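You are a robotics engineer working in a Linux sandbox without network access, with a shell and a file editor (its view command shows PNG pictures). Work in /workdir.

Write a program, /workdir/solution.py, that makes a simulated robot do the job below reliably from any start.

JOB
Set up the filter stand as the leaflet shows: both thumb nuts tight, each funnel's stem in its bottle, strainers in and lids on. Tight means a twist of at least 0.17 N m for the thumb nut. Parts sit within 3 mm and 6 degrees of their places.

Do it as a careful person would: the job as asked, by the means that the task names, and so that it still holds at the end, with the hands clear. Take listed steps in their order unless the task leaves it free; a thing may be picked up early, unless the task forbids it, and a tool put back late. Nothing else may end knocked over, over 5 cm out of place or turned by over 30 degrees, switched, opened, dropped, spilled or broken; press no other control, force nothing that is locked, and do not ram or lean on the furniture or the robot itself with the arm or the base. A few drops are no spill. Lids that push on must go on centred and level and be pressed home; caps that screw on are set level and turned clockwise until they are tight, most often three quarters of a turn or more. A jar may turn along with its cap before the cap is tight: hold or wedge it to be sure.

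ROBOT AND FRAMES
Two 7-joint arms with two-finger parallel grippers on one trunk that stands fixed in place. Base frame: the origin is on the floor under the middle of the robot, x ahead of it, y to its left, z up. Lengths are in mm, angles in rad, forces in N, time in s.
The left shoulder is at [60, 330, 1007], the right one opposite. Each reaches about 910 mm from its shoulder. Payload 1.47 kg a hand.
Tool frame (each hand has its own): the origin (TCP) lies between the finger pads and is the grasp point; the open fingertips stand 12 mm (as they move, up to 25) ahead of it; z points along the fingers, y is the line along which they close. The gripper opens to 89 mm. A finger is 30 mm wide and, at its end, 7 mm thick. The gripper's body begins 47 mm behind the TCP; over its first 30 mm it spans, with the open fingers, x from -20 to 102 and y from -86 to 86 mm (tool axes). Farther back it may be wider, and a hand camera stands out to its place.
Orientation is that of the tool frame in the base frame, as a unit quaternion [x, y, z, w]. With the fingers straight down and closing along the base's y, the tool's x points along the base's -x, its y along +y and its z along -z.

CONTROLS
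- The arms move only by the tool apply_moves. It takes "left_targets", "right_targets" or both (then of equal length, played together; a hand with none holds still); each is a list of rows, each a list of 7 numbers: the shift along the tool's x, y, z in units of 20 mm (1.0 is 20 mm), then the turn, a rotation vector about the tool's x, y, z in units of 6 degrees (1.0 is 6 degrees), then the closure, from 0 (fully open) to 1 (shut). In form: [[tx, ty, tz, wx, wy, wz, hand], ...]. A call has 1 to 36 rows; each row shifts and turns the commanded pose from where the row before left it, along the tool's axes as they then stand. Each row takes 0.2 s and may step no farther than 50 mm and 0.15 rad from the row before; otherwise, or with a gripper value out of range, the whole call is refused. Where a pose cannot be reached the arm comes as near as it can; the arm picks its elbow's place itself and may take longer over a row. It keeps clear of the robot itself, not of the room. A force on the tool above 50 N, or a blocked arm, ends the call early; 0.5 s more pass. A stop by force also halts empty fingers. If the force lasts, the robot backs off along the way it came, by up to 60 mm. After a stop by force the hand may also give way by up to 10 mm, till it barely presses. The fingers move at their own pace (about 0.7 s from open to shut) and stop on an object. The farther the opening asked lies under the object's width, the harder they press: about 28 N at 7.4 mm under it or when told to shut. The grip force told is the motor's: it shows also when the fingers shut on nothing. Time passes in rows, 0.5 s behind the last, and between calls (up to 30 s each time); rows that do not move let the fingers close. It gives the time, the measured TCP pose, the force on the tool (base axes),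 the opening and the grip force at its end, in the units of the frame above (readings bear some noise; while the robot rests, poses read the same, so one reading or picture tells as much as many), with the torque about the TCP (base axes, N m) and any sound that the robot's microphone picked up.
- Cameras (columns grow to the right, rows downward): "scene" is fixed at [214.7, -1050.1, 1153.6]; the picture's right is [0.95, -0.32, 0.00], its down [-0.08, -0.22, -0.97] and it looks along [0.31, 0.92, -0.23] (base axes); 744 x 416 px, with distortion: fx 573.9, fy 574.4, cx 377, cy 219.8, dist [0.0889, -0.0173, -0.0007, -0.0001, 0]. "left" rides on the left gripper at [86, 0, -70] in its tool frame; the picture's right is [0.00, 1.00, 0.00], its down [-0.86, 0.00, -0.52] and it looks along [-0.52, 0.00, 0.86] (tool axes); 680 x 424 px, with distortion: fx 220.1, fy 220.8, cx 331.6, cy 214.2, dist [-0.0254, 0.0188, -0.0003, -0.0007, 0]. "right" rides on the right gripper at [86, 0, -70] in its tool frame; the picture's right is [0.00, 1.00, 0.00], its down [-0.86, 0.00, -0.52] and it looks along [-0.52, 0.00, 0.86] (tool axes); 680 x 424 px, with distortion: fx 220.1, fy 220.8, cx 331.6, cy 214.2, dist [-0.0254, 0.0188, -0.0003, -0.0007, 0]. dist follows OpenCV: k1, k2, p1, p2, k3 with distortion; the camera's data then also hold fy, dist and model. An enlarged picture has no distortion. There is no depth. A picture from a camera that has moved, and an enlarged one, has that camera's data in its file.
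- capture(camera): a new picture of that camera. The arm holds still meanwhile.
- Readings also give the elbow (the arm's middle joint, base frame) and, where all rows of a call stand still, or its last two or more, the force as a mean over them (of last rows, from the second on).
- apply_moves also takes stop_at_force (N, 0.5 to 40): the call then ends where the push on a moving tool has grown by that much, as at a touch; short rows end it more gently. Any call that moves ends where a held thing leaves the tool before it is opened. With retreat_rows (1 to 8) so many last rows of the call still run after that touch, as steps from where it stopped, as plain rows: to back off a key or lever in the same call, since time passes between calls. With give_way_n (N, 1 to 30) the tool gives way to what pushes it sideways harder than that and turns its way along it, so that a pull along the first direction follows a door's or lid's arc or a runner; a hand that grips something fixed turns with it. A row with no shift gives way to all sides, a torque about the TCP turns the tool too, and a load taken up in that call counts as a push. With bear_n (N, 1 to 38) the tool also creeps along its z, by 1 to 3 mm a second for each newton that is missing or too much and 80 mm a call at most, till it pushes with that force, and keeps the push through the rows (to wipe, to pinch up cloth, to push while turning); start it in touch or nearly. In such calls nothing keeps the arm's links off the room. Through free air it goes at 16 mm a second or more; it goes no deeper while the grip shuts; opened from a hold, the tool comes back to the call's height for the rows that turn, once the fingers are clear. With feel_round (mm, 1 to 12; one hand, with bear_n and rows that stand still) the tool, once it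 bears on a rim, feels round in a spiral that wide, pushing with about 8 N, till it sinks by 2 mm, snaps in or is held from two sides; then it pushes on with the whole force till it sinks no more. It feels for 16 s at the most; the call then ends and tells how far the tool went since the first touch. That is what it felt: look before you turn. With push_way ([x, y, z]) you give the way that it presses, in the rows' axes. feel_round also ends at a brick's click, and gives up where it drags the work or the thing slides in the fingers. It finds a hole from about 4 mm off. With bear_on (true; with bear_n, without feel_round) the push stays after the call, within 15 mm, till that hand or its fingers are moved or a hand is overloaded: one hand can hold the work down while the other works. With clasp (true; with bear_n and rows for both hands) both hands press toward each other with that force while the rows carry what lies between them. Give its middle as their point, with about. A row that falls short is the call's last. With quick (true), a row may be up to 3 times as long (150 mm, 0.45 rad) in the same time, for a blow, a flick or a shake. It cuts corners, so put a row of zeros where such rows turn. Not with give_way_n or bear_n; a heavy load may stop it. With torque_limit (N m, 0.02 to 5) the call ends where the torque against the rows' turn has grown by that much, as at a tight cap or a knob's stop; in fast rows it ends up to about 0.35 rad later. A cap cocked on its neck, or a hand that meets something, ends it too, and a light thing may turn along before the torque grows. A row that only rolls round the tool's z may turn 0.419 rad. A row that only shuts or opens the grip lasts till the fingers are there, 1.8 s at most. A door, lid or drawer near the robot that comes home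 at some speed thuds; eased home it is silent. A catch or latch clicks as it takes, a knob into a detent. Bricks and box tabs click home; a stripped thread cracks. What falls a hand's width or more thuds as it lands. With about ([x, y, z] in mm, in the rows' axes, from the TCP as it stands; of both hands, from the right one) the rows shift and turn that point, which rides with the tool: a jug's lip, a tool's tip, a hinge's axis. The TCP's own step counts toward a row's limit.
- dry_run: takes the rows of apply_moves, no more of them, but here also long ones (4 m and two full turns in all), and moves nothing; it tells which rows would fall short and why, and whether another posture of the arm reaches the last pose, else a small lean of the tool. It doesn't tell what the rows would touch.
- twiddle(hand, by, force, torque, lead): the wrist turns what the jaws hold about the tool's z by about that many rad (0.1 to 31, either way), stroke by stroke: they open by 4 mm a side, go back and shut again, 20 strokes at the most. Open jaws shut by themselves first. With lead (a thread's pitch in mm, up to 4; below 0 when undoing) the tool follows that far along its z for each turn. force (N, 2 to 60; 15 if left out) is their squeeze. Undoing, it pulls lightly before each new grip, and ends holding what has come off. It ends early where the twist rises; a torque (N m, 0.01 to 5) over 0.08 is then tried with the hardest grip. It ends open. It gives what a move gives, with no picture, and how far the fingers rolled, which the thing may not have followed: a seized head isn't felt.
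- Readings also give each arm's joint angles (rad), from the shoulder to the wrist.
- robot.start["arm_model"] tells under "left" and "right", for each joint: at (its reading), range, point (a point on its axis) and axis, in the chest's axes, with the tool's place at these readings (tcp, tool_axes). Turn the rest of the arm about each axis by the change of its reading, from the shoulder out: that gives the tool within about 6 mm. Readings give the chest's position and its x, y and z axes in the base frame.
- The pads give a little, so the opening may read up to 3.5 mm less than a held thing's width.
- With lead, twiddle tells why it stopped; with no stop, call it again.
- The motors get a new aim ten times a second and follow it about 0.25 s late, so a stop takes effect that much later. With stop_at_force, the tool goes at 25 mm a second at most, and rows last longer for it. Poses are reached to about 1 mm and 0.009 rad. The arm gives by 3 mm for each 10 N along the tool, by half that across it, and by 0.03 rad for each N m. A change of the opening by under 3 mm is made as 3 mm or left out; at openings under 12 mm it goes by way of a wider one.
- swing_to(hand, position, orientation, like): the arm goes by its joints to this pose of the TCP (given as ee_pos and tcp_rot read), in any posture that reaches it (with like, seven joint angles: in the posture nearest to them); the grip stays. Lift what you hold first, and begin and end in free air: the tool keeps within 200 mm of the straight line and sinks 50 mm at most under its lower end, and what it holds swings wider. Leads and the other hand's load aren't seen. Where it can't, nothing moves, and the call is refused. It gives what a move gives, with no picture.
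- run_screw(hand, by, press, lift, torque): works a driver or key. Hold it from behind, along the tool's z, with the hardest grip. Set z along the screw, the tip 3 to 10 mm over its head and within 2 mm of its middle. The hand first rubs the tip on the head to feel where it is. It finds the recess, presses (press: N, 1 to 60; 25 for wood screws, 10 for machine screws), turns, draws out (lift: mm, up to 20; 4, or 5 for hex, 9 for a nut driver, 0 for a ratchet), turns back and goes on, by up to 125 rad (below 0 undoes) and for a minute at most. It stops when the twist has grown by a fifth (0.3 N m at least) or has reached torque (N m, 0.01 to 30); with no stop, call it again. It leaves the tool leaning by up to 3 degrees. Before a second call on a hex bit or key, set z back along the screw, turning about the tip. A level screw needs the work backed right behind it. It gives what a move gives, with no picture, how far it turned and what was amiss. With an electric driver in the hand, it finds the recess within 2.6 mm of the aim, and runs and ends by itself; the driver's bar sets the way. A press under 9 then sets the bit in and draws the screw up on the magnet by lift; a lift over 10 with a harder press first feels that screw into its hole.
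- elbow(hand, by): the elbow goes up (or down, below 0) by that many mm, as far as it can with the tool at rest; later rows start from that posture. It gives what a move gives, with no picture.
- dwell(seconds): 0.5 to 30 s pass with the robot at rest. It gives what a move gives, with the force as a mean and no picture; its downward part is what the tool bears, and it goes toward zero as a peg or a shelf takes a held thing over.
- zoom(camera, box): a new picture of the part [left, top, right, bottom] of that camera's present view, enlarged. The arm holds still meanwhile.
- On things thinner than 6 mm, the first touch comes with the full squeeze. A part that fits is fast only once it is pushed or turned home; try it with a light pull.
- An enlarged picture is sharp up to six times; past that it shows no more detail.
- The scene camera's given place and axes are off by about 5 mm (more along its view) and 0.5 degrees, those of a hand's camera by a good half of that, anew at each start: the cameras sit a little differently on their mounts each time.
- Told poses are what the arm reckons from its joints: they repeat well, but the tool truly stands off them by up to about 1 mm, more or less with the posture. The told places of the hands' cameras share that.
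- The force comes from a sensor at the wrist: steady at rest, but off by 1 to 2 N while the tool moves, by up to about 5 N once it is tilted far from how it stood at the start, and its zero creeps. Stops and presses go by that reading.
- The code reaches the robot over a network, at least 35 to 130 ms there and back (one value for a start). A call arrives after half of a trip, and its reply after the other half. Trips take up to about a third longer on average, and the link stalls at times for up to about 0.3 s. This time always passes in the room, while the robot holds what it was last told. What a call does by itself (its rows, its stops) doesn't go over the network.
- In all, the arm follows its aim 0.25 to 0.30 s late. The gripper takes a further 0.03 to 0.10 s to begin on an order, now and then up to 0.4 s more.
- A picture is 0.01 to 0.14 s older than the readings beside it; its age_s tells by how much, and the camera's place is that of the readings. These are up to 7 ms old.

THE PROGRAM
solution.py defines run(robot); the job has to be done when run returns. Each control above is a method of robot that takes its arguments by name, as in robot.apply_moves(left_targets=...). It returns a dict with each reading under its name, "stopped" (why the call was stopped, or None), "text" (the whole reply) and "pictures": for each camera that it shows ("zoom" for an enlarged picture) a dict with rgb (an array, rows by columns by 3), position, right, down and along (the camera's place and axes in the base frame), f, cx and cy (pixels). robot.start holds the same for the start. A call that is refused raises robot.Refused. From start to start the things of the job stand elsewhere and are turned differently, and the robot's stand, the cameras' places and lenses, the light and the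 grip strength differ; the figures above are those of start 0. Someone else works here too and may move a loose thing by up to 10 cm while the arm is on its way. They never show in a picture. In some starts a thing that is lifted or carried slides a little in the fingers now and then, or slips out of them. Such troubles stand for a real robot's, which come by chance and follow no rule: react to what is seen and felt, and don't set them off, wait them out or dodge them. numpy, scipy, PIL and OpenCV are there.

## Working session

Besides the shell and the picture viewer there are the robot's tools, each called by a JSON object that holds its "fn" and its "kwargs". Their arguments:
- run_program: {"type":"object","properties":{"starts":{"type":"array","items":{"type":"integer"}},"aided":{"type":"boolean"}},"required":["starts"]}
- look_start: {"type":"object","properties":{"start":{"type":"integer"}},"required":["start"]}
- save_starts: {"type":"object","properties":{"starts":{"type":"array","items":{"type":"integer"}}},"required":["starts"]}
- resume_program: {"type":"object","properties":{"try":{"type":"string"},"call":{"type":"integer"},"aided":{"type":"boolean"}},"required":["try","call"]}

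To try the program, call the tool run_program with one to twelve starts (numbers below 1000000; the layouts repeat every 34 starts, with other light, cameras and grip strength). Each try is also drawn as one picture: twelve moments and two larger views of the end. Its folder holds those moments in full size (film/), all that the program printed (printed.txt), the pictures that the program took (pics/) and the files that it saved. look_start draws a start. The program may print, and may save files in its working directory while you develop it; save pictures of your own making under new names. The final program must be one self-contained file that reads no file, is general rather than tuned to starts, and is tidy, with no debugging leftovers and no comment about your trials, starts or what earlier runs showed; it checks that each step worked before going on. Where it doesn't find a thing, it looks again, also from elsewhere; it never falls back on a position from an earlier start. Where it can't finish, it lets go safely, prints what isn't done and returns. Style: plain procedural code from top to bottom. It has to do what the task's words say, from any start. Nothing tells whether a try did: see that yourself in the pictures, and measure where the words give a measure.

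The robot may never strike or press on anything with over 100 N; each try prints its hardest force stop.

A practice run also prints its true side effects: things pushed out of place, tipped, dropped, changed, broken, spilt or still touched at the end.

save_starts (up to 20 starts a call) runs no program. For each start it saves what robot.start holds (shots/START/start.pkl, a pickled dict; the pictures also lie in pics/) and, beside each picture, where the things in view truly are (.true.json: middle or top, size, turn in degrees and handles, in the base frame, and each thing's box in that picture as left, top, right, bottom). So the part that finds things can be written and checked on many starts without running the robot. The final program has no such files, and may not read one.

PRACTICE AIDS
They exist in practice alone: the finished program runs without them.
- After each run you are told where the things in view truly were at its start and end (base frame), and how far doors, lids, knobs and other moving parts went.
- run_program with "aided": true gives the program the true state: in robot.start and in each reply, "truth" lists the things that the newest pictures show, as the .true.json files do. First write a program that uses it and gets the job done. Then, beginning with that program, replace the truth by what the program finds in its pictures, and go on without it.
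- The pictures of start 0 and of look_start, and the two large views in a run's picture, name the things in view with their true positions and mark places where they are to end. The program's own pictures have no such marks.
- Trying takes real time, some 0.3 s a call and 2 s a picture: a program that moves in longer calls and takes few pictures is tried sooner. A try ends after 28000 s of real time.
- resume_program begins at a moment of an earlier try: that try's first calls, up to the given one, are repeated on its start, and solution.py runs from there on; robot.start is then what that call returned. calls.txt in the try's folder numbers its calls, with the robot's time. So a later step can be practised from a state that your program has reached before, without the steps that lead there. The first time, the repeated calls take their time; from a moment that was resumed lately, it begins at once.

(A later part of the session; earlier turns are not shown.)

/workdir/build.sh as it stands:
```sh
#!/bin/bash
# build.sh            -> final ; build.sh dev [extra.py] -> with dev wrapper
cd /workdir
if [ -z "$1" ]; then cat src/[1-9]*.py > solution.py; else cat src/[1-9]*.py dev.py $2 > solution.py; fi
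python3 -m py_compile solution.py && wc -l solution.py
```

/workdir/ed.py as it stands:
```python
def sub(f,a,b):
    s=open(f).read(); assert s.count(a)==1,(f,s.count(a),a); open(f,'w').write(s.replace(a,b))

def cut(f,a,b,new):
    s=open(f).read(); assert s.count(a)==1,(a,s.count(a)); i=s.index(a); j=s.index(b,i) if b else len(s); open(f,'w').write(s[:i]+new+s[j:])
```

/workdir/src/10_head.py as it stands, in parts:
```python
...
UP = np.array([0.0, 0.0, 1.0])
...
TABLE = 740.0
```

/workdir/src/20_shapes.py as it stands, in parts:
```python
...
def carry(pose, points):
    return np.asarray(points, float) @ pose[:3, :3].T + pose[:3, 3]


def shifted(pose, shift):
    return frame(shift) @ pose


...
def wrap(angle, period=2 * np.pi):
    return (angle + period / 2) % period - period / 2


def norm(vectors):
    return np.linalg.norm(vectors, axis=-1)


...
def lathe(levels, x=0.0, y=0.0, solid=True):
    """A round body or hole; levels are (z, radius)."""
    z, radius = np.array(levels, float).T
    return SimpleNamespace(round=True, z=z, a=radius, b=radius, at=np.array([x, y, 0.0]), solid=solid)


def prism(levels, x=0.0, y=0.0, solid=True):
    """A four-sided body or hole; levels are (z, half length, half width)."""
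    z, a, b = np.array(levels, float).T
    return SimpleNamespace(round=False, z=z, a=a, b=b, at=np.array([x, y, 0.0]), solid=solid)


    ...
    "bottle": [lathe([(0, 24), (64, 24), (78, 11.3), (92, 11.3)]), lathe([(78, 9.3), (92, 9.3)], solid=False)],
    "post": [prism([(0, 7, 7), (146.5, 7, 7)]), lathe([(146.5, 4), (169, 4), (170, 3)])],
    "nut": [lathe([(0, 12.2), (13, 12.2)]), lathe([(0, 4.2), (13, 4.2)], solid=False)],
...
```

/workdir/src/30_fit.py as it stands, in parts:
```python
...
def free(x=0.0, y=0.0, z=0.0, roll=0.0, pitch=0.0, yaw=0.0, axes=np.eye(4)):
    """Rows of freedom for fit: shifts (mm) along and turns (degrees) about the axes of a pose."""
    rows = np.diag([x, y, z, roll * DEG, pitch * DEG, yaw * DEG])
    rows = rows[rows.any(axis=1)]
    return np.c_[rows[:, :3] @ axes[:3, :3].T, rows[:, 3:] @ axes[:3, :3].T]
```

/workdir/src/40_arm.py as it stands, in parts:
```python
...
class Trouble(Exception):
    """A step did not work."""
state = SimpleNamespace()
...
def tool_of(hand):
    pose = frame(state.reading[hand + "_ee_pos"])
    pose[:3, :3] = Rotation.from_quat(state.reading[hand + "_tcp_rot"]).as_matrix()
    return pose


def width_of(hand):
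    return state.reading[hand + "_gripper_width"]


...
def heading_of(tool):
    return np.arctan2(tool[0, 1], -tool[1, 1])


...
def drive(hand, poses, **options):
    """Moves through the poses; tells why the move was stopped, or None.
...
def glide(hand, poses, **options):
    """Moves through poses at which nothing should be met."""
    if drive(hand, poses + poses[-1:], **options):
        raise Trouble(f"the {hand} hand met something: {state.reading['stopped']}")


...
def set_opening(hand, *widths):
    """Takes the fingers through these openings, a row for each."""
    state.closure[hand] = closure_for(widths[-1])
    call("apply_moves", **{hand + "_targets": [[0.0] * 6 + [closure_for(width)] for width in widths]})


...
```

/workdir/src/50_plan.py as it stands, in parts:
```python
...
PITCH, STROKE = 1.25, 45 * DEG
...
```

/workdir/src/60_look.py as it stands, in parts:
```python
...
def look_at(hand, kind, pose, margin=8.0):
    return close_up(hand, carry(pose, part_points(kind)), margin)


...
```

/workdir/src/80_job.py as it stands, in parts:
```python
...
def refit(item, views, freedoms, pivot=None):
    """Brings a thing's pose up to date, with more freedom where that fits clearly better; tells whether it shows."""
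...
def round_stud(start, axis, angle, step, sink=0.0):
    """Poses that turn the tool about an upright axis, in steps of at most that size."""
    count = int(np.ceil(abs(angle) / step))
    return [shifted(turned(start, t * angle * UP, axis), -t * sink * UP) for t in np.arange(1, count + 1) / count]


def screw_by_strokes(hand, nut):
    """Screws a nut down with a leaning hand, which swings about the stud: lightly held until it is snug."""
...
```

```bash
cd /workdir && cat src/60_look.py src/65_find.py src/70_survey.py
```

```text
# ---------------------------------------------------------------- looking

def hand_view(hand, picture):
    view = make_view(picture, state.correction[hand], width=width_of(hand))
    view.hand, view.tool = hand, view.told @ inverse(state.mount[hand])
    return view


def zoom(hand, box):
    return hand_view(hand, call("zoom", camera=hand, box=[int(value) for value in box])["pictures"]["zoom"])


def close_up(hand, points, margin=8.0):
    """An enlarged picture that takes in the points."""
    lens = state.lens[hand]
    lens.pose = tool_of(hand) @ state.mount[hand] @ state.correction[hand]
    pixels, depth = project(lens, points)
    size = np.array(lens.rgb.shape[1::-1], float)
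    pixels = np.clip(pixels[depth > 10] if (depth > 10).any() else size[None] / 2, 0, size)
    border = margin * lens.fx / max(depth.min(), 80)
    half = size * np.clip(((np.ptp(pixels, axis=0) / 2 + border) / size).max(), 1 / 11, 0.5)
    middle = np.clip((pixels.min(axis=0) + pixels.max(axis=0)) / 2, half, size - half)
    return zoom(hand, (*(middle - half), *(middle + half)))


def look_at(hand, kind, pose, margin=8.0):
    return close_up(hand, carry(pose, part_points(kind)), margin)


def calibrate(hand):
    """Finds how the hand's camera truly sits from its view of the open fingers; tells whether they showed well."""
    state.correction[hand] = np.eye(4)
    edges = FINGER_EDGES.reshape(-1, 3)
    views = [close_up(hand, carry(tool_of(hand), edges * (1, side, 1)), 6) for side in (-1, 1)]
    tool, camera = views[0].tool, views[0].told
    for view in views:
        view.tool = None
    seen, score, _ = fit("fingers", tool, views, free(4, 4, 9, 0, 0.5, 0.5, camera), pivot=carry(tool, (0, 0, 10)),
                         spacing=0.7)
    state.correction[hand] = inverse(camera) @ tool @ inverse(seen) @ camera
    return score > 0.6

# ---------------------------------------------------------------- finding the parts

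# The plan of the table: the x and y of its corner, its cells' size, and its columns (along x) and rows.
CORNER, CELL, CELLS = np.array([270.0, -520.0]), 1.5, (420, 770)

# Colours as (green / the table's green, red / green, blue / green).
COLOURS = {"base": (0.5, 0.8, 1.22), "rack": (0.8, 1.2, 0.76), "bridge": (1.15, 1.0, 0.98), "lid": (0.32, 2.8, 0.98),
           "bottle": (0.44, 1.42, 0.66), "funnel": (0.62, 0.95, 1.0), "strainer": (0.32, 0.96, 1.02),
           "nut": (0.38, 1.0, 1.0)}

# The heights above the table at which a part may stand, the height and radii of its ring, and where its colour is.
RINGS = {"lid": ((0,), 9.5, (27,), 18), "bottle": ((0,), 92, (10.5,), 15), "funnel": ((0, 10), 82, (27, 24), 9),
         "strainer": ((0, 38), 51, (27, 23.2), 9), "nut": ((26, 0), 13, (12.2,), 8),
         "bridge": ((0, 5, 10), 12, (24,), 27)}


def tint_of(view):
    """The picture's log colours against the table's, and a fourth channel that is 0 where the gripper is."""
    if view.tint is None:
        pixels = view.rgb[::6, ::6].reshape(-1, 3).astype(np.float32) + 3
        light = pixels.mean(axis=1)
        table = (np.ptp(pixels, axis=1) < 0.22 * light) & (light > np.percentile(light, 35))
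        tint = np.log((view.rgb.astype(np.float32) + 3) / np.median(pixels[table] if table.any() else pixels, axis=0))
        rows, columns = np.mgrid[4:tint.shape[0]:8, 4:tint.shape[1]:8]
        rays = np.stack([(columns - view.cx) / view.fx, (rows - view.cy) / view.fy, np.ones(rows.shape)], axis=-1)
        clear = in_sight(view, carry(view.pose, 400 * rays.reshape(-1, 3))) | (rows.ravel() < 8)
        clear = cv2.resize(clear.reshape(rows.shape).astype(np.float32), tint.shape[1::-1]) > 0.99
        view.tint = np.dstack([tint, clear]).astype(np.float32)
    return view.tint


def from_above(views, z):
    """The level at height z as the pictures show it: its mean colour, and the edges on which they agree."""
    colour, edges = np.zeros((*CELLS[::-1], 3), np.float32), np.zeros(CELLS[::-1], np.complex64)
    count = np.zeros(CELLS[::-1], np.float32)
    level = np.array([[CELL, 0, CORNER[0]], [0, CELL, CORNER[1]], [0, 0, z], [0, 0, 1]])
    for view in views:
        lens = np.array([[view.fx, 0, view.cx], [0, view.fy, view.cy], [0, 0, 1]])
        plan = cv2.warpPerspective(tint_of(view), lens @ inverse(view.pose)[:3] @ level, CELLS,
                                   flags=cv2.INTER_LINEAR | cv2.WARP_INVERSE_MAP)
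        seen = cv2.erode((plan[..., 3] > 0.99).astype(np.uint8), np.ones((3, 3)))
        left, top, width, height = cv2.boundingRect(seen)
        if width and height:
            part = np.s_[top:top + height, left:left + width]
            plan, seen = plan[part][..., :3], seen[part]
            slope = cv2.Scharr(plan, cv2.CV_32F, 1, 0) + 1j * cv2.Scharr(plan, cv2.CV_32F, 0, 1)
            doubled = (slope ** 2).sum(axis=2)
            edges[part] += seen * doubled / (abs(doubled) + 2.0)
            colour[part] += seen[..., None] * plan
            count[part] += seen
    return colour / np.maximum(count, 1)[..., None], edges / (count + 0.3)


def likeness(kind, colour):
    """From 0 to 1, how near log colours are to a part's own."""
    red, green, blue = np.moveaxis(colour, -1, 0)
    off = (np.stack([green, red - green, blue - green], axis=-1) - np.log(COLOURS[kind]).astype(np.float32))
    return np.exp(-0.5 * norm(off / np.float32((0.3, 0.3 if kind == "lid" else 0.11, 0.15))) ** 2)


def along_ring(image, radius, edges=False):
    """For each cell, the mean of a plan along a ring round it, or how well its edges follow that ring."""
    steps = np.arange(-int(radius / CELL) - 3, int(radius / CELL) + 4) * CELL
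    spot = steps[None] + 1j * steps[:, None]
    ring = np.exp(-0.5 * (abs(spot) - radius) ** 2)
    ring /= ring.sum()
    if not edges:
        return cv2.filter2D(image, -1, ring)
    ring = ring * np.exp(2j * np.angle(spot))
    return cv2.filter2D(image.real.copy(), -1, ring.real) + cv2.filter2D(image.imag.copy(), -1, ring.imag)


def ring_spots(kind, views):
    """Poses at which the pictures show a part's ring in its colour, the clearest first."""
    feet, height, radii, tinted = RINGS[kind]
    spots = []
    for foot in feet:
        colour, edges = from_above(views, TABLE + foot + height)
        score = (np.mean([along_ring(edges, radius, edges=True) for radius in radii], axis=0)
                 * np.sqrt(np.maximum(along_ring(likeness(kind, colour), tinted), 0)))
        for row, column in zip(*np.nonzero((score == ndimage.maximum_filter(score, 15)) & (score > 0.08))):
            spots.append((score[row, column], upright(*(CORNER + CELL * np.array([column, row])), TABLE + foot)))
    return sorted(spots, key=lambda spot: -spot[0])


def patch_spots(kind, views):
    """Poses that the large patches of a part's colour give, the largest first."""
    colour, _ = from_above(views, TABLE + height_of(kind))
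    mask = cv2.morphologyEx((likeness(kind, colour) > 0.35).astype(np.uint8), cv2.MORPH_OPEN, np.ones((5, 5)))
    full = 4 * SHAPES[kind][0].a[0] * SHAPES[kind][0].b[0] / CELL ** 2
    spots = []
    for contour in cv2.findContours(mask, cv2.RETR_EXTERNAL, cv2.CHAIN_APPROX_SIMPLE)[0]:
        middle, (length, width), angle = cv2.minAreaRect(contour)
        if length * width > 0.45 * full:
            yaw = (angle + 90 * (length < width)) * DEG
            spots.append((min(length * width / full, 1), upright(*(CORNER + CELL * np.array(middle)), TABLE, yaw)))
    return sorted(spots, key=lambda spot: -spot[0])


def bridge_spots(views):
    """Poses that pairs of rings give which lie as far apart as the bridge's holes."""
    spots = []
    for (first, a), (second, b) in itertools.combinations(ring_spots("bridge", views)[:30], 2):
        x, y, z = (a - b)[:3, 3]
        if abs(np.hypot(x, y) - 2 * BOTTLE_X) < 5 and abs(z) < 6:
            spots.append((np.sqrt(first * second), upright(*(a + b)[:3, 3] / 2, np.arctan2(y, x))))
    return sorted(spots, key=lambda spot: -spot[0])


def best_views(kind, pose, views, count=3):
    """The pictures that show a part at this pose most nearly whole and from above."""
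    points = carry(pose, part_points(kind))
    ranks = [in_sight(view, points).mean() - norm((view.pose - pose)[:2, 3]) / 2000 for view in views]
    return [views[i] for i in np.argsort(ranks)[::-1][:count] if ranks[i] > 0.4]


def find(kind, views, count, known):
    """Up to so many parts of a kind that the pictures show apart from the known things, the surest first."""
    if kind in ("base", "rack"):
        spots, freedom = patch_spots(kind, views), free(25, 25, yaw=6)
    elif kind == "bridge":
        spots, freedom = bridge_spots(views), None
    else:
        spots, freedom = ring_spots(kind, views), free(3, 3)
    solid = [item for item in known if item.kind not in ("rack", "block")]
    for rack in (item for item in known if item.kind == "rack" and kind in ("funnel", "strainer")):
        spots = [(clearness, pose) for clearness, pose in spots
                 if (gap_to(rack, pose[None, :3, 3] * (1, 1, 0) + (TABLE + 40) * UP) < 0) == (pose[2, 3] > TABLE)]
    found, tried = [], []
    for clearness, pose in spots:
        top = carry(pose, [(0, 0, height_of(kind))])
        taken = any(gap_to(item, top * (1, 1, 0) + item.pose[2, 3] * UP + 0.9 * height_of(item.kind) * UP) < 5
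                    for item in solid)
        again = any(norm((pose - other)[:3, 3]) < 8 for other in tried)
        if taken or again or len(tried) >= count + 4 or (found and clearness < 0.3 * spots[0][0]):
            continue
        tried.append(pose)
        ways = free(4, 4, 6, 18, 5, 3, pose) if freedom is None else freedom
        pose, score, _ = fit(kind, pose, best_views(kind, pose, views), ways, solid, spacing=3.0)
        if score > SURE[kind]:
            found.append((score * np.sqrt(clearness), thing(kind, pose)))
    parts = []
    for _, part in sorted(found, key=lambda pair: -pair[0]):
        if all(norm((part.pose - other.pose)[:2, 3]) > 22 for other in parts):
            parts.append(part)
    return parts[:count]


def find_posts(nuts, views):
    """The block and its posts, which stand in a row beside the two nuts."""
    x, y, _ = (nuts[0].pose - nuts[-1].pose)[:3, 3] if nuts else (0, 0, 0)
    options = []
    for yaw in np.arctan2(y, x) + np.array([0, np.pi]) if abs(np.hypot(x, y) - 60) < 5 else ():
        block = upright(*(nuts[0].pose + nuts[1].pose)[:2, 3] / 2, TABLE, yaw) @ frame((0, 25, 0))
        for nut in nuts:
            nut.pose = upright(*nut.pose[:3, 3], yaw)
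        poses = [block @ frame((side * 30, 22, 6)) for side in (-1, 1)]
        fits = [fit("post", pose, best_views("post", pose, views), free(2, 2), spacing=3.0) for pose in poses]
        posts = [thing("post", pose) for pose, score, _ in fits if score > SURE["post"]]
        options.append((sum(score for _, score, _ in fits), [thing("block", block)] + posts))
    return max(options, key=lambda option: option[0])[1] if options else []


# The share of its outline that has to lie on edges for a part to count as seen.
SURE = {"base": 0.25, "rack": 0.2, "bridge": 0.22, "lid": 0.25, "bottle": 0.22, "funnel": 0.15, "strainer": 0.15,
        "nut": 0.28, "post": 0.2}

# ---------------------------------------------------------------- looking over the table

LOOKOUTS = (("left", 420, 100), ("left", 630, 120), ("left", 630, 320), ("left", 420, 320),
            ("right", 420, -130), ("right", 630, -90), ("right", 630, -310), ("right", 420, -330))
COUNTS = {"base": 1, "rack": 1, "bridge": 1, "lid": 2, "bottle": 2, "strainer": 2, "funnel": 2, "nut": 2, "post": 2}


def look_down(hand, x, y, again=False):
    """Two pictures of the table under a lookout; looking again, from a little aside."""
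    spot = np.array([x + 50 * again, y - 40 * again, 1060.0])
    state.closure[hand] = 0.0
    travel(hand, tool_pose(spot, 0.5 * bearing(hand, spot), 28 * DEG))
    if hand not in state.calibrated and calibrate(hand):
        state.calibrated.add(hand)
    return [zoom(hand, (170, top, 510, top + 212)) for top in (10, 110)]


def survey():
    """Finds the stand's parts and what holds them."""
    views = []
    for again in (False, True):
        for lookout in LOOKOUTS:
            views += look_down(*lookout, again)
        for view in views:
            view.pose = view.told @ state.correction[view.hand]
        things = []
        for kind in COUNTS:
            nuts = [item for item in things if item.kind == "nut"]
            things += find_posts(nuts, views) if kind == "post" else find(kind, views, COUNTS[kind], things)
        missing = [kind for kind in COUNTS if sum(item.kind == kind for item in things) < COUNTS[kind]]
        if not missing and len(state.calibrated) == 2:
            break
    if set(missing) - {"rack"}:
        raise Trouble("not found: " + ", ".join(missing))
    state.things, state.surveyed = things, True


def search_for(part):
    """Finds a part that is not where it was: first from the lookouts near that place, then from all."""
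    known = [item for item in state.things if item is not part]
    lookouts = sorted(LOOKOUTS, key=lambda lookout: norm(lookout[1:] - part.pose[:2, 3] + (80, 0)))
    views = []
    for again, (number, lookout) in itertools.product((False, True), enumerate(lookouts)):
        views += look_down(*lookout, again)
        found = find(part.kind, views, 1, known) if number % 2 else None
        if found:
            part.pose = found[0].pose
            return
    raise Trouble(f"the {part.kind} is not found")
```

```bash
cd /workdir && cat src/80_job.py src/90_run.py dev.py
```

```text
# ---------------------------------------------------------------- moving a part to its place

# Where to aim, try by try, toward the camera's side and across. The camera can't tell how a post's foot swings its way.
ASIDES = ((0, 0), (0, 0), (1, 0), (-1, 0), (0, 1), (0, -1), (2, 0), (-2, 0), (0, 2), (0, -2))
POST_ASIDES = [(0, 0)] + [(sign * 1.3 * i, 0) for i in range(1, 8) for sign in (1, -1)]


def all_of(kind):
    return [item for item in state.things if item.kind == kind]


def placed_at(kind, side):
    return next(item for item in all_of(kind) if item.placed and item.side == side)


def refit(item, views, freedoms, pivot=None):
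    """Brings a thing's pose up to date, with more freedom where that fits clearly better; tells whether it shows."""
    others = [other for other in state.things if other is not item]
    best = 0.0, item.pose
    for freedom in freedoms:
        pose, score, _ = fit(item.kind, item.pose, views, freedom, others, pivot,
                             spacing=1.0 if item.kind in ("nut", "post") else 2.0)
        if score > 1.15 * best[0]:
            best = score, pose
    if best[0] > 0.24:
        item.pose = best[1]
    return best[0] > 0.24


def seen_loose(hand, part):
    """Looks at a part that is about to be taken."""
    if part.kind == "bridge":
        freedoms = [free(4, 4, 2, 3, 2, 1.5, part.pose)]
    elif lean_of(part.pose) > 2 * DEG:
        freedoms = [free(4, 4, 2, 4, 4)]
    else:
        freedoms = [free(5, 5, yaw=2 * (part.kind == "post"))]
    return refit(part, [look_at(hand, part.kind, part.pose)], freedoms)


def seat_of(kind, side):
    """Where a part belongs, going by the part on which it rests."""
    base = all_of("base")[0].pose
    if kind in ("bottle", "post"):
        return base @ frame((side * BOTTLE_X, 0, 18) if kind == "bottle" else (side * POST_X, 0, 6))
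    if kind in ("bridge", "nut"):
        studs = [carry(placed_at("post", end).pose, (0, 0, 170)) for end in (-1, 1)]
        x, y, _ = studs[1] - studs[0]
        if kind == "nut":
            return upright(*studs[(side + 1) // 2][:2], TABLE + 164.5, yaw_of(base))
        return upright(*(studs[0] + studs[1])[:2] / 2, TABLE + 152.5, np.arctan2(y, x))
    if kind == "funnel":
        bridge = all_of("bridge")[0].pose
        holes = carry(bridge, [(-BOTTLE_X, 0, 0), (BOTTLE_X, 0, 0)])
        hole = holes[norm(holes - seat_of("bottle", side)[:3, 3]).argmin()]
        return upright(*hole[:2], TABLE + 96.5, yaw_of(base))
    under = placed_at("funnel" if kind == "strainer" else "strainer", side)
    return upright(*carry(under.pose, (0, 0, height_of(under.kind)))[:2],
                   TABLE + (140 if kind == "strainer" else 185), yaw_of(base))


def look_at_seat(hand, kind, side):
    """Measures anew the part on which a part is to rest."""
    seat = seat_of(kind, side)
    if kind in ("bridge", "nut"):
        posts = all_of("post") if kind == "bridge" else [placed_at("post", side)]
        under = min(posts, key=lambda post: norm(carry(post.pose, (0, 0, 170)) - carry(tool_of(hand), (86, 0, 0))))
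        view = close_up(hand, carry(under.pose, [(0, 0, 150), (0, 0, 170)]), 14)
        freedoms, pivot = [free(4, 4), free(9, 9)], None
    else:
        below = {"bottle": "base", "post": "base", "funnel": "bridge", "strainer": "funnel", "lid": "strainer"}[kind]
        under = placed_at(below, side) if COUNTS[below] == 2 else all_of(below)[0]
        pivot = np.r_[seat[:2, 3], under.pose[2, 3] + height_of(below)]
        view = close_up(hand, pivot + 40 * np.array([(1, 0, 0), (-1, 0, 0), (0, 1, 0), (0, -1, 0)]))
        yaw = 0.6 * (COUNTS[below] == 1)
        freedoms = [free(3, 3, yaw=yaw), free(10, 10, yaw=6 * yaw)]
    before = under.pose
    if not refit(under, [view], freedoms, pivot):
        raise Trouble(f"the place for the {kind} is not seen")
    for item in state.things:
        if item is not under and (item.placed or item.kind == "base"):
            item.pose = under.pose @ inverse(before) @ item.pose


def take(part, side):
    """Grips a part and draws it up; gives the hand, and the tool's pose at the part's place."""
    kind, width = part.kind, GRIPS[part.kind][0]
    for _ in range(4):
        choice, pick, place = choose_grip(part, seat_of(kind, side))
        hand, planned = choice[0], part.pose
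        state.closure[hand] = closure_for(width + 16)
        travel(hand, within_reach(hand, shifted(pick, (rise_over(kind) + 25) * UP), 633))
        if not seen_loose(hand, part):
            search_for(part)
        elif norm((part.pose - planned)[:3, 3]) < 7:
            break
    else:
        raise Trouble(f"the {kind} is not where it was seen")
    grip = inverse(planned) @ pick
    slide(hand, shifted(part.pose @ grip, (rise_over(kind) + 6) * UP))
    if drive(hand, steps_to(state.aim[hand], part.pose @ grip, 5) + [part.pose @ grip], stop_at_force=6):
        part.failed.append(choice)
        raise Trouble(f"the fingers met something on their way to the {kind}")
    if not seen_loose(hand, part):
        raise Trouble(f"the {kind} is not between the fingers")
    if norm(((part.pose @ grip) - tool_of(hand))[:2, 3]) > 0.7:
        settle(hand, part.pose @ grip, tolerance=0.7)
    set_opening(hand, width + 3, *[width - 9] * 3)
    if abs(width_of(hand) - width + 1) > 3.5:
        part.failed.append(choice)
        raise Trouble(f"the fingers did not shut on the {kind}")
    part.in_hand = inverse(tool_of(hand)) @ part.pose
    part.in_hand = shifted(part.in_hand, (0, -carry(part.in_hand, (0, 0, GRIPS[kind][1] + 6))[1], 0))
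    part.taken_at, state.held[hand] = tool_of(hand), part
    slide(hand, shifted(state.aim[hand], draw_out(part) * UP), 10)
    return hand, place


def look_in_hand(hand, part):
    """Measures how a part sits in the fingers."""
    tool = tool_of(hand)
    part.pose = tool @ part.in_hand
    freedoms = [free(2, 1.5, 2, 1, 2, 1 * (part.kind == "bridge"), tool), free(8, 2, 12, 2, 14, 2, tool)]
    if part.kind == "post":
        along = upright(0, 0, 0, heading_of(tool))
        freedoms = [free(0, 1.5, 3, 1, axes=along), free(6, 2, 12, 2, axes=along)]
    if not refit(part, [look_at(hand, part.kind, part.pose, 10)], freedoms, carry(tool, (0, 0, 12))):
        raise Trouble(f"the {part.kind} is not seen in the fingers")
    part.in_hand = inverse(tool) @ part.pose


def tool_at_seat(part, side, near):
    """The tool's pose that puts the held part in its seat, turned as nearly like the given pose as may be."""
    seat = seat_of(part.kind, side)
    turn = wrap(yaw_of(near @ part.in_hand) - yaw_of(seat))
    step = {"post": np.pi / 2, "bridge": np.pi}.get(part.kind)
    return seat @ frame(turn=(np.round(turn / step) * step if step else turn) * UP) @ inverse(part.in_hand)


def insert(hand, part, side, place):
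    """Takes a held part to its seat and lowers it in; where it lands too high, tries again, then ever farther aside."""
    kind, entry = part.kind, ENTRY[part.kind]
    for number, aside in enumerate(POST_ASIDES if kind == "post" else ASIDES):
        if number < 2 or number % 5 == 0:
            hover = shifted(place, (entry + 26) * UP) @ frame((0, 50 * (kind == "bridge"), 0))
            travel(hand, within_reach(hand, hover, 633))
            look_in_hand(hand, part)
            look_at_seat(hand, kind, side)
            place = tool_at_seat(part, side, place)
        aim = shifted(place, carry(upright(0, 0, 0, heading_of(place)), (*aside, 0)))
        if norm((aim - state.aim[hand])[:2, 3]) > 15:
            slide(hand, shifted(aim, (entry + 14) * UP))
        settle(hand, shifted(aim, (entry + 4) * UP), part.in_hand[:3, 3])
        low = 5.5 if kind == "nut" else -4
        near = shifted(aim, min(entry, 20) * UP)
        poses = steps_to(state.aim[hand], near, 5 if entry > 30 else 2) + steps_to(near, shifted(aim, low * UP), 2)
        drive(hand, poses + poses[-1:], stop_at_force=6 if kind == "nut" else 8)
        part.pose = tool_of(hand) @ part.in_hand
        if (tool_of(hand) - place)[2, 3] < {"nut": entry - 1.8, "post": 6}.get(kind, 2.8):
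            return
        slide(hand, shifted(tool_of(hand), ((place - tool_of(hand))[2, 3] + entry + 5) * UP), 8)
    raise Trouble(f"the {kind} does not go into its place")


def let_go(hand, part):
    """Opens the fingers without moving the part, and draws them up clear of it."""
    slide(hand, tool_of(hand))
    state.held[hand] = None
    set_opening(hand, *[GRIPS[part.kind][0] + 9] * 3)
    slide(hand, shifted(state.aim[hand], (rise_over(part.kind) + 6) * UP), 10)


def sits_well(hand, part, side):
    """Looks whether a part that was let go is in its seat."""
    slide(hand, within_reach(hand, shifted(state.aim[hand], 20 * UP), 633))
    seat = seat_of(part.kind, side)
    part.pose = upright(*part.pose[:2, 3], seat[2, 3], yaw_of(part.pose))
    freedoms = [free(2, 2, yaw=0.5 * (part.kind == "bridge")), free(5, 5, 8, 6, 6, 2 * (part.kind == "bridge"))]
    return (refit(part, [look_at(hand, part.kind, part.pose)], freedoms)
            and abs((part.pose - seat)[2, 3]) < 2.5 and lean_of(part.pose) < 4 * DEG)


def screw_down(hand, nut):
    """Turns a nut that sits on the tip of its stud until it is tight."""
    state.held[hand] = None
    if lean_of(tool_of(hand) @ np.diag([1, -1, -1, 1])) > 2.5 * DEG:
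        return screw_by_strokes(hand, nut)
    for _ in range(7):
        stopped = call("twiddle", hand=hand, by=31.0, force=15, torque=0.25, lead=1.25)["stopped"]
        state.aim[hand], state.closure[hand] = tool_of(hand), closure_for(width_of(hand))
        if stopped:
            break
    if "torque" not in (stopped or ""):
        raise Trouble(f"the nut did not come tight: {stopped}")


def round_stud(start, axis, angle, step, sink=0.0):
    """Poses that turn the tool about an upright axis, in steps of at most that size."""
    count = int(np.ceil(abs(angle) / step))
    return [shifted(turned(start, t * angle * UP, axis), -t * sink * UP) for t in np.arange(1, count + 1) / count]


def screw_by_strokes(hand, nut):
    """Screws a nut down with a leaning hand, which swings about the stud: lightly held until it is snug."""
    width, start = width_of(hand), tool_of(hand)
    axis, sink = carry(start @ nut.in_hand, (0, 0, 6)), PITCH * STROKE / np.pi
    lowest = start[2, 3] - (axis[2] - 6 - TABLE - 164.5) + 1
    light = width - 2.2
    for count in range(40):
        poses = round_stud(start, axis, -2 * STROKE, 0.14, sink)
        stopped = drive(hand, poses + poses[-1:], torque_limit=0.07)
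        set_opening(hand, width + 9, width + 9)
        start = shifted(start, -min(sink, start[2, 3] - lowest) * UP)
        glide(hand, between(hand, state.aim[hand], start)[:0] + round_stud(state.aim[hand], axis, wrap(heading_of(start) - heading_of(state.aim[hand])), 0.14) + [start])
        if stopped and count:
            break
        set_opening(hand, light, light)
    else:
        raise Trouble("the nut does not come down on the bridge")
    set_opening(hand, width + 3, *[width - 9] * 3)
    for i in range(60):
        drive(hand, round_stud(state.aim[hand], axis, -0.03, 0.015) )
        if abs(state.reading[hand + "_torque"][2]) > 0.25:
            break


def mount(kind, side):
    """Puts a part of this kind in its place, with new tries where a step fails."""
    seat = seat_of(kind, side)
    part = min((item for item in all_of(kind) if not item.placed), key=lambda item: norm((item.pose - seat)[:2, 3]))
    for _ in range(5):
        try:
            hand, place = take(part, side)
            insert(hand, part, side, place)
            if kind == "nut":
                screw_down(hand, part)
            let_go(hand, part)
            if sits_well(hand, part, side):
                part.placed, part.side = True, side
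                return
            print(f"The {kind} does not sit well.")
        except Trouble as trouble:
            print(f"With a {kind}: {trouble}.")
            free_hands()
    raise Trouble(f"a {kind} could not be put in its place")


def free_hands():
    """Puts back what a hand holds, and draws the open fingers up."""
    hand = state.busy
    part = hand and state.held[hand]
    if part:
        place = part.taken_at
        travel(hand, within_reach(hand, shifted(place, 80 * UP), 633))
        drive(hand, steps_to(state.aim[hand], shifted(place, -UP), 3), stop_at_force=5)
        part.pose = tool_of(hand) @ part.in_hand
        let_go(hand, part)
    elif hand:
        set_opening(hand, *[max(width_of(hand), 88.8 * (1 - state.closure[hand])) + 6] * 2)
        slide(hand, within_reach(hand, shifted(state.aim[hand], 60 * UP), 633), 10)

# ---------------------------------------------------------------- the job

def begin(robot):
    start = robot.start
    state.robot, state.reading, state.model = robot, start, start["arm_model"]
    state.chest = np.array(start["chest position"], float)
    state.aim = {hand: tool_of(hand) for hand in HANDS}
    state.closure, state.held = dict.fromkeys(HANDS, 0.0), dict.fromkeys(HANDS)
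    state.correction, state.calibrated = {hand: np.eye(4) for hand in HANDS}, set()
    state.lens = {hand: make_view(start["pictures"][hand], np.eye(4)) for hand in HANDS}
    state.mount = {hand: inverse(tool_of(hand)) @ state.lens[hand].told for hand in HANDS}
    state.things, state.busy, state.surveyed = [], "right", False


def run(robot):
    begin(robot)
    steps = [(kind, order) for kind in ("bottle", "post", "bridge", "nut", "funnel", "strainer", "lid")
             for order in (1, -1)[:COUNTS[kind]]]
    try:
        survey()
        far = 1 if all_of("base")[0].pose[0, 0] > 0 else -1
        while steps:
            mount(steps[0][0], steps[0][1] * far)
            steps.pop(0)
        print("The filter stand is set up.")
    except (Trouble, robot.Refused) as trouble:
        print(f"Stopped: {trouble}. Not done: {', '.join(kind for kind, _ in steps)}.")
    if state.busy:
        park(state.busy)


# ======== development wrapper
import pickle as _pk, time as _tm, os as _os, sys as _sys, copy as _cp, traceback as _tb
LOG=[]; VERBOSE=[True]; EXTRA={'survey':[]}; SHORT=[]
np.set_printoptions(suppress=True,linewidth=250,precision=2)
_out=open('trace.txt','w'); _print=print
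def trace(*a): _print(*a,file=_out,flush=True)
def print(*a): trace('!!',*a); _print('@%d'%getattr(state,'n',0),*a)
def pstr(p): return '%s r%s'%(p[:3,3].round(2),(turn_of(p)/DEG).round(2))
_call=call
def call(control,**k):
    r=_call(control,**k); state.n=getattr(state,'n',0)+1
    ex=[l for l in r['text'].split('\n') if not l.startswith(('left_','right_','time','chest','left joints','right joints','stops so','hardest'))]
    if control not in('zoom','capture'):
        h=k.get('hand') or ('left' if 'left_targets' in k else 'right' if 'right_targets' in k else state.busy or 'right')
        fn=[f.name for f in _tb.extract_stack()[:-1] if f.name not in('drive','glide','slide','<listcomp>')][-1]
        trace('   #%d %.0fs %s %s'%(state.n,r['time'],fn,h[0]),len(k.get(h+'_targets',[])),r[h+'_ee_pos'],'F',r[h+'_force'],'T',r[h+'_torque'],'w',r[h+'_gripper_width'],r[h+'_gripper_force'],'Ey',int(r[h+'_elbow'][1]),'J',np.round(r[h+'_joint angles'],1),ex or '')
    return r
_make_view=make_view
def make_view(*a,**k):
    v=_make_view(*a,**k); v.n=getattr(state,'n',0); return v
_fit=fit
def fit(kind,pose,views,freedom,others=(),pivot=None,spacing=2.0):
    r=_fit(kind,pose,views,freedom,others,pivot,spacing)
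    if not views: return r
    LOG.append(dict(kind=kind,start=pose,views=views,freedom=np.array(freedom),others=[SimpleNamespace(kind=o.kind,pose=o.pose.copy()) for o in others],k=dict(pivot=pivot,spacing=spacing),result=r))
    fn=[f.name for f in _tb.extract_stack()[:-1] if f.name not in('refit','<listcomp>')][-1]
    trace('  fit%d @%d'%(len(LOG)-1,views[-1].n),fn,kind,pstr(r[0]),'d',(r[0]-pose)[:3,3].round(1),'s %.2f n %d'%r[1:])
    return r
_look_down=look_down
def look_down(*a,**k):
    v=_look_down(*a,**k); EXTRA['survey']+=v; return v
_choose=choose_grip
def choose_grip(part,goal):
    t=_tm.time(); r=_choose(part,goal); trace(' grip',r[0][0],'tilt %.0f along %d'%(r[0][1]/DEG,r[0][2]),'head %.0f %.0f'%(heading_of(r[1])/DEG,heading_of(r[2])/DEG),'%.1fs'%(_tm.time()-t)); return r
_lih=look_in_hand
def look_in_hand(hand,part):
    a=part.in_hand; _lih(hand,part); D=part.in_hand@inverse(a); trace(' inhand',(carry(D,(0,0,12))-(0,0,12)).round(2),(turn_of(D)/DEG).round(2))
_insert=insert
def insert(hand,part,side,place):
    _insert(hand,part,side,place); trace(' depth',(part.pose-seat_of(part.kind,side))[:3,3].round(2))
def checkpoint(tag):
    d={k:v for k,v in vars(state).items() if k not in('robot','reading','lens')}
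    d['lens']={h:SimpleNamespace(**{**vars(v),'rgb':v.rgb.shape}) for h,v in state.lens.items()}
    CK[state.n]=_pk.dumps((tag,d))
CK={}
def restore(robot,run,n):
    import glob
    tag,d=_pk.loads(_pk.load(open(glob.glob('/workdir/runs/%s*/ck.pkl'%run)[0],'rb'))[n])
    vars(state).update(d); state.robot=robot; state.reading=robot.start
    for v in state.lens.values(): v.rgb=np.zeros(v.rgb,np.uint8)
    return tag
_mount=mount
def mount(kind,side):
    trace('=====',kind,side,'@%d'%state.n); checkpoint(('mount',kind,side)); _mount(kind,side)
_screw=screw_down
def screw_down(hand,nut,*a):
    trace('== screw @%d'%state.n); checkpoint(('screw',hand,*a)); _screw(hand,nut,*a)
def dump():
    vs={id(v):v for e in LOG for v in e['views']}
    for l in EXTRA.values():
        if isinstance(l,list): vs.update({id(v):v for v in l if hasattr(v,'rgb')})
    for v in vs.values():
        v.slopes=None; v.tint=None
        if v.rgb.ndim==3: v.rgb=cv2.imencode('.jpg',v.rgb,[1,95,cv2.IMWRITE_JPEG_SAMPLING_FACTOR,cv2.IMWRITE_JPEG_SAMPLING_FACTOR_444])[1].ravel()
    _pk.dump((LOG,EXTRA),open('log.pkl','wb')); _pk.dump(CK,open('ck.pkl','wb'))
NAMES={'filter stand base':'base','funnel bridge':'bridge','square post':'post','catch bottle':'bottle','plastic funnel':'funnel','cone strainer':'strainer','strainer lid':'lid','thumb nut':'nut','funnel rack':'rack'}
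def true_things(tr):
    return [thing(NAMES[t['name']],upright(t['centre'][0],t['centre'][1],t['foot_top_z'][0],t['yaw']*DEG)) for t in tr if t['name'] in NAMES]
_run=run
def run(robot):
    try: _run(robot)
    finally: dump()
```

View /workdir/start0/pics/000_scene.png

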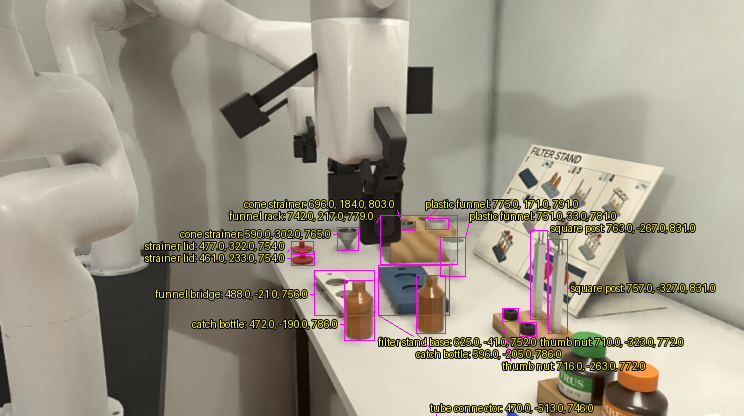

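```bash
cd /workdir && ls; ls runs; cat st.sh sf.py lib.py dbg.py x1.py ed.py t13.py; cat shots/0/pics/*scene*.true.json | head -60
```

```text
__pycache__
all.txt
build.sh
cam.py
dbg.py
dev.py
e1.py
e2.py
e3.py
ed.py
exp_lib.py
lib.py
meas.py
mont.py
pics
runs
sf.py
shots
show.py
solution.py
src
st.sh
start0
t1.py
t10.py
t11.py
t12.py
t13.py
t14.py
t2.py
t3.py
t4.py
t5.py
t6.py
t7.py
t8.py
t9.py
tags.py
tr.py
v
x1.py
003_start2
004_start2
005_start2
006_start5
007_start5
008_start0
008_start1
008_start10
008_start12
008_start16
008_start3
008_start32
008_start33
009_start23
010_start23
011_start1
011_start39
012_start1
012_start39
013_start1
#!/bin/bash
# st.sh run [from-regex] [to-regex] : compact trace
f=$(ls -d /workdir/runs/$1* | head -1)/trace.txt
sed -n "/${2:-.}/,/${3:-ZZZZ}/p" $f | sed 's/ T \[[^]]*\]//; s/; the commanded pose.*//; s/  */ /g' | cut -c1-${W:-200}
# sf.py run cols scale idx...  (idx 'r12' = raw)
from lib import *
import sys
LOG,_=load(sys.argv[1]); ims=[]
for a in sys.argv[4:]:
    e=LOG[int(a.lstrip('r'))]
    ims.append(draw(e['views'][-1],[] if a[0]=='r' else [(e['kind'],e['result'][0],e['others'])],float(sys.argv[3]),'%s %s %.2f'%(a,e['kind'],e['result'][1])))
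sheet(ims,int(sys.argv[2]))
import glob
for _f in sorted(glob.glob('/workdir/src/[1-9]*.py'))+['/workdir/dbg.py']: exec(compile(open(_f).read(),_f,'exec'))
import pickle,glob,time
def draw(view,items,sc=1.0,txt=''):
    im=cv2.resize(view.rgb[...,::-1].copy(),None,fx=sc,fy=sc,interpolation=cv2.INTER_AREA if sc<1 else cv2.INTER_CUBIC)
    for kind,pose,*o in items:
        P,_=outline(kind,carry(inverse(pose),view.pose[:3,3]),1.5); P=carry(pose,P)
        s=in_sight(view,P,o[0] if o else ()); uv,_=project(view,P)
        for (u,v),k in zip((uv+0.5)*sc-0.5,s):
            if abs(u)<5000 and abs(v)<5000: cv2.circle(im,(int(round(u*8)),int(round(v*8))),6,(0,255,0) if k else (0,0,255),-1,cv2.LINE_AA,3)
    cv2.putText(im,txt,(3,14),0,0.45,(0,0,0),3);cv2.putText(im,txt,(3,14),0,0.45,(0,255,255),1)
    return im
def sheet(ims,cols,name='v/a.png'):
    h=max(i.shape[0] for i in ims); w=max(i.shape[1] for i in ims)
    M=np.zeros(((len(ims)+cols-1)//cols*h,cols*w,3),np.uint8)
    for k,i in enumerate(ims): M[k//cols*h:k//cols*h+i.shape[0],k%cols*w:k%cols*w+i.shape[1]]=i
    cv2.imwrite(name,M)
def pstr(p): return '%s r%s'%(p[:3,3].round(2),(turn_of(p)/DEG).round(2))
def oldview(p,corr=None):
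    h=p['hand']; t=frame(p['read'][h+'_ee_pos']); t[:3,:3]=Rotation.from_quat(p['read'][h+'_tcp_rot']).as_matrix()
    return make_view(p,np.eye(4) if corr is None else corr,t,p['read'][h+'_gripper_width'])
np.set_printoptions(suppress=True,linewidth=200)
def load(run):
    LOG,EXTRA=pickle.load(open((glob.glob('/workdir/runs/%s/log.pkl'%run)+glob.glob('/workdir/runs/%s*/log.pkl'%run))[0],'rb'))
    vs=[v for e in LOG for v in e['views']]+[v for l in EXTRA.values() if isinstance(l,list) for v in l if hasattr(v,'rgb')]
    for v in vs:
        if v.rgb.ndim==1: v.rgb=cv2.imdecode(v.rgb,1)
    return LOG,EXTRA

def run(robot):
    print(restore(robot,'009',184))
    global glide
    def glide(hand,poses,**o):
        for i in range(0,len(poses),2):
            drive(hand,poses[i:i+2])
            r=robot.zoom(camera='scene',box=[330,150,560,330])
            _print(hand,state.reading['time'],state.reading[hand+'_ee_pos'],[(t['centre'],t['tilt'],t['yaw']) for t in r['truth'] if t['name']=='plastic funnel' and t['centre'][1]<250] if isinstance(r['truth'],list) else r['truth'])
    part=[p for p in all_of('funnel') if p.pose[2,3]<745][0]
    choice,pick,place=choose_grip(part,seat_of('funnel',-1))
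    state.closure['left']=closure_for(70)
    travel('left',within_reach('left', shifted(pick, (rise_over('funnel') + 25) * UP), 633))
    for i in range(3):
        robot.dwell(seconds=1); r=robot.zoom(camera='scene',box=[330,150,560,330]); _print([(t['centre'],t['tilt'],t['yaw']) for t in r['truth'] if t['name']=='plastic funnel'])
def sub(f,a,b):
    s=open(f).read(); assert s.count(a)==1,(f,s.count(a),a); open(f,'w').write(s.replace(a,b))

def cut(f,a,b,new):
    s=open(f).read(); assert s.count(a)==1,(a,s.count(a)); i=s.index(a); j=s.index(b,i) if b else len(s); open(f,'w').write(s[:i]+new+s[j:])
# offline survey detection on logged runs
from lib import *
from tr import truth
import sys,re
exec('NAMES='+open('dev.py').read().split('NAMES=')[1].split('_run=')[0])
for run in sys.argv[1:]:
    LOG,EX=load(run); s=int(re.findall(r'start(\d+)',glob.glob('runs/%s*'%run)[0])[0])
    views=EX['survey'][:16]; T=true_things(truth(s)); things=[]; t0=time.time(); out=[]
    for kind in COUNTS:
        nuts=[i for i in things if i.kind=='nut']
        new=find_posts(nuts,views) if kind=='post' else find(kind,views,COUNTS[kind],things)
        things+=new; new=[n for n in new if n.kind!='block']
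        if len(new)<COUNTS[kind]: out.append(kind+' MISSING')
        for n in new:
            c=[t for t in T if t.kind==kind]
            if c:
                d=min(((n.pose-t.pose)[:3,3] for t in c),key=norm)
                if norm(d[:2])>5 or (abs(d[2])>2.5 and kind!='bridge'): out.append('%s %s'%(kind,d.round(0)))
    print(run,out,'%.0fs'%(time.time()-t0))
{"time_s": 0.0, "things": [{"name": "filter stand base", "centre": [625.0, -41.0, 752.0], "size": [216.0, 96.0, 24.0], "yaw": -99.0, "tilt": 0, "foot_top_z": [740.0, 764.0], "box": [378, 265, 449, 315]}, {"name": "funnel bridge", "centre": [488.0, -21.0, 756.0], "size": [212.0, 58.0, 12.0], "yaw": 92.0, "tilt": 0, "foot_top_z": [750.0, 762.0], "box": [314, 270, 374, 315]}, {"name": "square post", "centre": [763.0, -267.0, 831.0], "size": [14.0, 14.0, 170.0], "yaw": -95.0, "tilt": 0, "foot_top_z": [746.0, 916.0], "box": [530, 230, 547, 319]}, {"name": "catch bottle", "centre": [472.0, -190.0, 786.0], "size": [48.0, 48.0, 92.0], "yaw": 127.0, "tilt": 0, "foot_top_z": [740.0, 832.0], "box": [344, 280, 374, 340]}, {"name": "plastic funnel", "centre": [751.0, 33.0, 781.0], "size": [54.0, 54.0, 82.0], "yaw": -13.0, "tilt": 0, "foot_top_z": [740.0, 822.0], "box": [440, 237, 465, 276]}, {"name": "cone strainer", "centre": [590.0, 302.0, 765.0], "size": [54.0, 54.0, 51.0], "yaw": -148.0, "tilt": 0, "foot_top_z": [740.0, 791.0], "box": [337, 227, 358, 250]}, {"name": "strainer lid", "centre": [477.0, 322.0, 754.0], "size": [54.0, 54.0, 27.0], "yaw": -69.0, "tilt": 0, "foot_top_z": [740.0, 767.0], "box": [291, 241, 313, 254]}, {"name": "square post", "centre": [757.0, -327.0, 831.0], "size": [14.0, 14.0, 170.0], "yaw": -95.0, "tilt": 0, "foot_top_z": [746.0, 916.0], "box": [548, 239, 567, 333]}, {"name": "catch bottle",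 "centre": [596.0, -205.0, 786.0], "size": [48.0, 48.0, 92.0], "yaw": -145.0, "tilt": 0, "foot_top_z": [740.0, 832.0], "box": [416, 275, 445, 333]}, {"name": "plastic funnel", "centre": [775.0, 171.0, 791.0], "size": [54.0, 54.0, 82.0], "yaw": -99.0, "tilt": 0, "foot_top_z": [750.0, 832.0], "box": [425, 218, 448, 229]}, {"name": "cone strainer", "centre": [696.0, 184.0, 803.0], "size": [54.0, 54.0, 51.0], "yaw": -99.0, "tilt": 0, "foot_top_z": [778.0, 829.0], "box": [401, 221, 415, 230]}, {"name": "strainer lid", "centre": [461.0, 233.0, 754.0], "size": [54.0, 54.0, 27.0], "yaw": 99.0, "tilt": 0, "foot_top_z": [740.0, 767.0], "box": [291, 251, 314, 265]}, {"name": "thumb nut", "centre": [716.0, -263.0, 772.0], "size": [25.0, 25.0, 13.0], "yaw": -95.0, "tilt": 0, "foot_top_z": [766.0, 779.0], "box": [502, 308, 518, 321]}, {"name": "thumb nut", "centre": [710.0, -323.0, 772.0], "size": [25.0, 25.0, 13.0], "yaw": -95.0, "tilt": 0, "foot_top_z": [766.0, 779.0], "box": [519, 322, 536, 336]}, {"name": "funnel rack", "centre": [742.0, 217.0, 779.0], "size": [156.0, 156.0, 78.0], "yaw": -99.0, "tilt": 0, "foot_top_z": [740.0, 818.0], "box": [380, 215, 457, 264]}, {"name": "tube connector", "centre": [470.0, -513.0, 746.0], "size": [12.0, 12.0, 36.0], "yaw": 180.0, "tilt": 90, "foot_top_z": [738.0, 754.0], "box": [430, 433, 442, 440]}]}
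```

```bash
cd /workdir && cat > /tmp/e.py <<'EOF'
from ed import *
sub('src/20_shapes.py','"post": [prism([(0, 7, 7), (146.5, 7, 7)]), lathe([(146.5, 4), (169, 4), (170, 3)])],','"post": [prism([(0, 6.95, 6.95), (146.5, 6.95, 6.95)]), lathe([(146.5, 3.85), (169, 3.85), (170, 2.9)])],')
sub('src/80_job.py','''    freedoms = [free(2, 2, yaw=0.5 * (part.kind == "bridge")), free(5, 5, 8, 6, 6, 2 * (part.kind == "bridge"))]
    return (refit(part, [look_at(hand, part.kind, part.pose)], freedoms)
''','''    freedoms = [free(2, 2, yaw=0.5 * (part.kind == "bridge")), free(5, 5, 8, 6, 6, 2 * (part.kind == "bridge"))]
    if part.kind == "post":
        freedoms = [free(4, 4)]
    return (refit(part, [look_at(hand, part.kind, part.pose)], freedoms) and norm((part.pose - seat)[:2, 3]) < 5
''')
cut('src/80_job.py','def screw_by_strokes','def mount','''def screw_by_strokes(hand, nut):
    """Screws a nut down with a leaning hand, which swings about the stud: lightly held until it is snug."""
    width, start = width_of(hand), tool_of(hand)
    axis, sink = carry(start @ nut.in_hand, (0, 0, 6)), PITCH * STROKE / np.pi
    lowest = start[2, 3] - (axis[2] - 6 - TABLE - 164.5) + 1
    light = width - 2.2
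    for count in range(40):
        poses = round_stud(start, axis, -2 * STROKE, 0.14, sink)
        stopped = drive(hand, poses + poses[-1:], torque_limit=0.07)
        set_opening(hand, width + 9, width + 9)
        start = shifted(start, -min(sink, start[2, 3] - lowest) * UP)
        glide(hand, round_stud(state.aim[hand], axis, wrap(heading_of(start) - heading_of(state.aim[hand])), 0.14) + [start])
        if stopped and count:
            break
        set_opening(hand, light, light)
    else:
        raise Trouble("the nut does not come down on the bridge")
    set_opening(hand, width + 3, *[width - 9] * 3)
    for i in range(60):
        drive(hand, round_stud(state.aim[hand], axis, -0.03, 0.015) )
        if abs(state.reading[hand + "_torque"][2]) > 0.25:
            break


''')
EOF
python3 /tmp/e.py && ./build.sh dev
```

```text
1411 solution.py
```

{"fn": "run_program", "kwargs": {"starts": [1]}}

```text
start 1: the program ran to its end; ended at 335 s after 230 calls; force stops 0; side effects: none; picture: runs/014_start1/film.png
truly, at the start (base frame, mm): filter stand base middle [679.0, -57.0, 752.0], turned 168.0 degrees; funnel bridge middle [497.0, -161.0, 751.0], turned -91.0 degrees; square post middle [702.0, -169.0, 831.0], turned -91.0 degrees; catch bottle middle [488.0, -319.0, 786.0], turned -25.0 degrees; plastic funnel middle [605.0, 73.0, 781.0], turned 176.0 degrees; cone strainer middle [635.0, 427.0, 765.0], turned -166.0 degrees; strainer lid middle [546.0, 393.0, 754.0], turned 101.0 degrees; square post middle [701.0, -229.0, 831.0], turned -91.0 degrees; catch bottle middle [781.0, -276.0, 786.0], turned -78.0 degrees; plastic funnel middle [472.0, 248.0, 781.0], turned -26.0 degrees; cone strainer middle [736.0,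 91.0, 765.0], turned -172.0 degrees; strainer lid middle [465.0, 139.0, 754.0], turned -90.0 degrees; thumb nut middle [655.0, -168.0, 772.0], turned -91.0 degrees; thumb nut middle [654.0, -228.0, 772.0], turned -91.0 degrees; bridge rest middle [500.0, 0.0, 745.0], turned -90.0 degrees; funnel rack middle [660.0, 250.0, 779.0], turned -90.0 degrees
truly, at the end (base frame, mm): filter stand base middle [679.0, -57.0, 752.0], turned 168.0 degrees; funnel bridge middle [678.0, -58.0, 899.0], turned 168.0 degrees; square post middle [765.0, -75.0, 831.0], turned 169.0 degrees; catch bottle middle [644.0, -50.0, 804.0], turned -7.0 degrees; plastic funnel middle [605.0, 73.0, 781.0], turned 176.0 degrees; cone strainer middle [635.0, 427.0, 765.0], turned -166.0 degrees; strainer lid middle [546.0, 393.0, 754.0], turned 101.0 degrees; square post middle [592.0, -40.0, 831.0], turned -101.0 degrees; catch bottle middle [714.0, -64.0, 804.0], turned -74.0 degrees; plastic funnel middle [472.0, 248.0, 781.0], turned -26.0 degrees; cone strainer middle [736.0, 91.0, 765.0], turned -172.0 degrees; strainer lid middle [465.0, 139.0, 754.0], turned -90.0 degrees; thumb nut middle [650.0, -167.0, 772.0], turned -83.0 degrees; thumb nut middle [652.0, -227.0, 772.0], turned -89.0 degrees; tube connector middle [470.0, -463.0, 746.0], turned 180.0 degrees; tube connector middle [507.0, -441.0, 746.0], turned 180.0 degrees
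@164 With a nut: the place for the nut is not seen.
@179 With a nut: the place for the nut is not seen.
@194 With a nut: the place for the nut is not seen.
@209 With a nut: the place for the nut is not seen.
@224 With a nut: the place for the nut is not seen.
@229 Stopped: a nut could not be put in its place. Not done: nut, nut, funnel, funnel, strainer, strainer, lid, lid.
```

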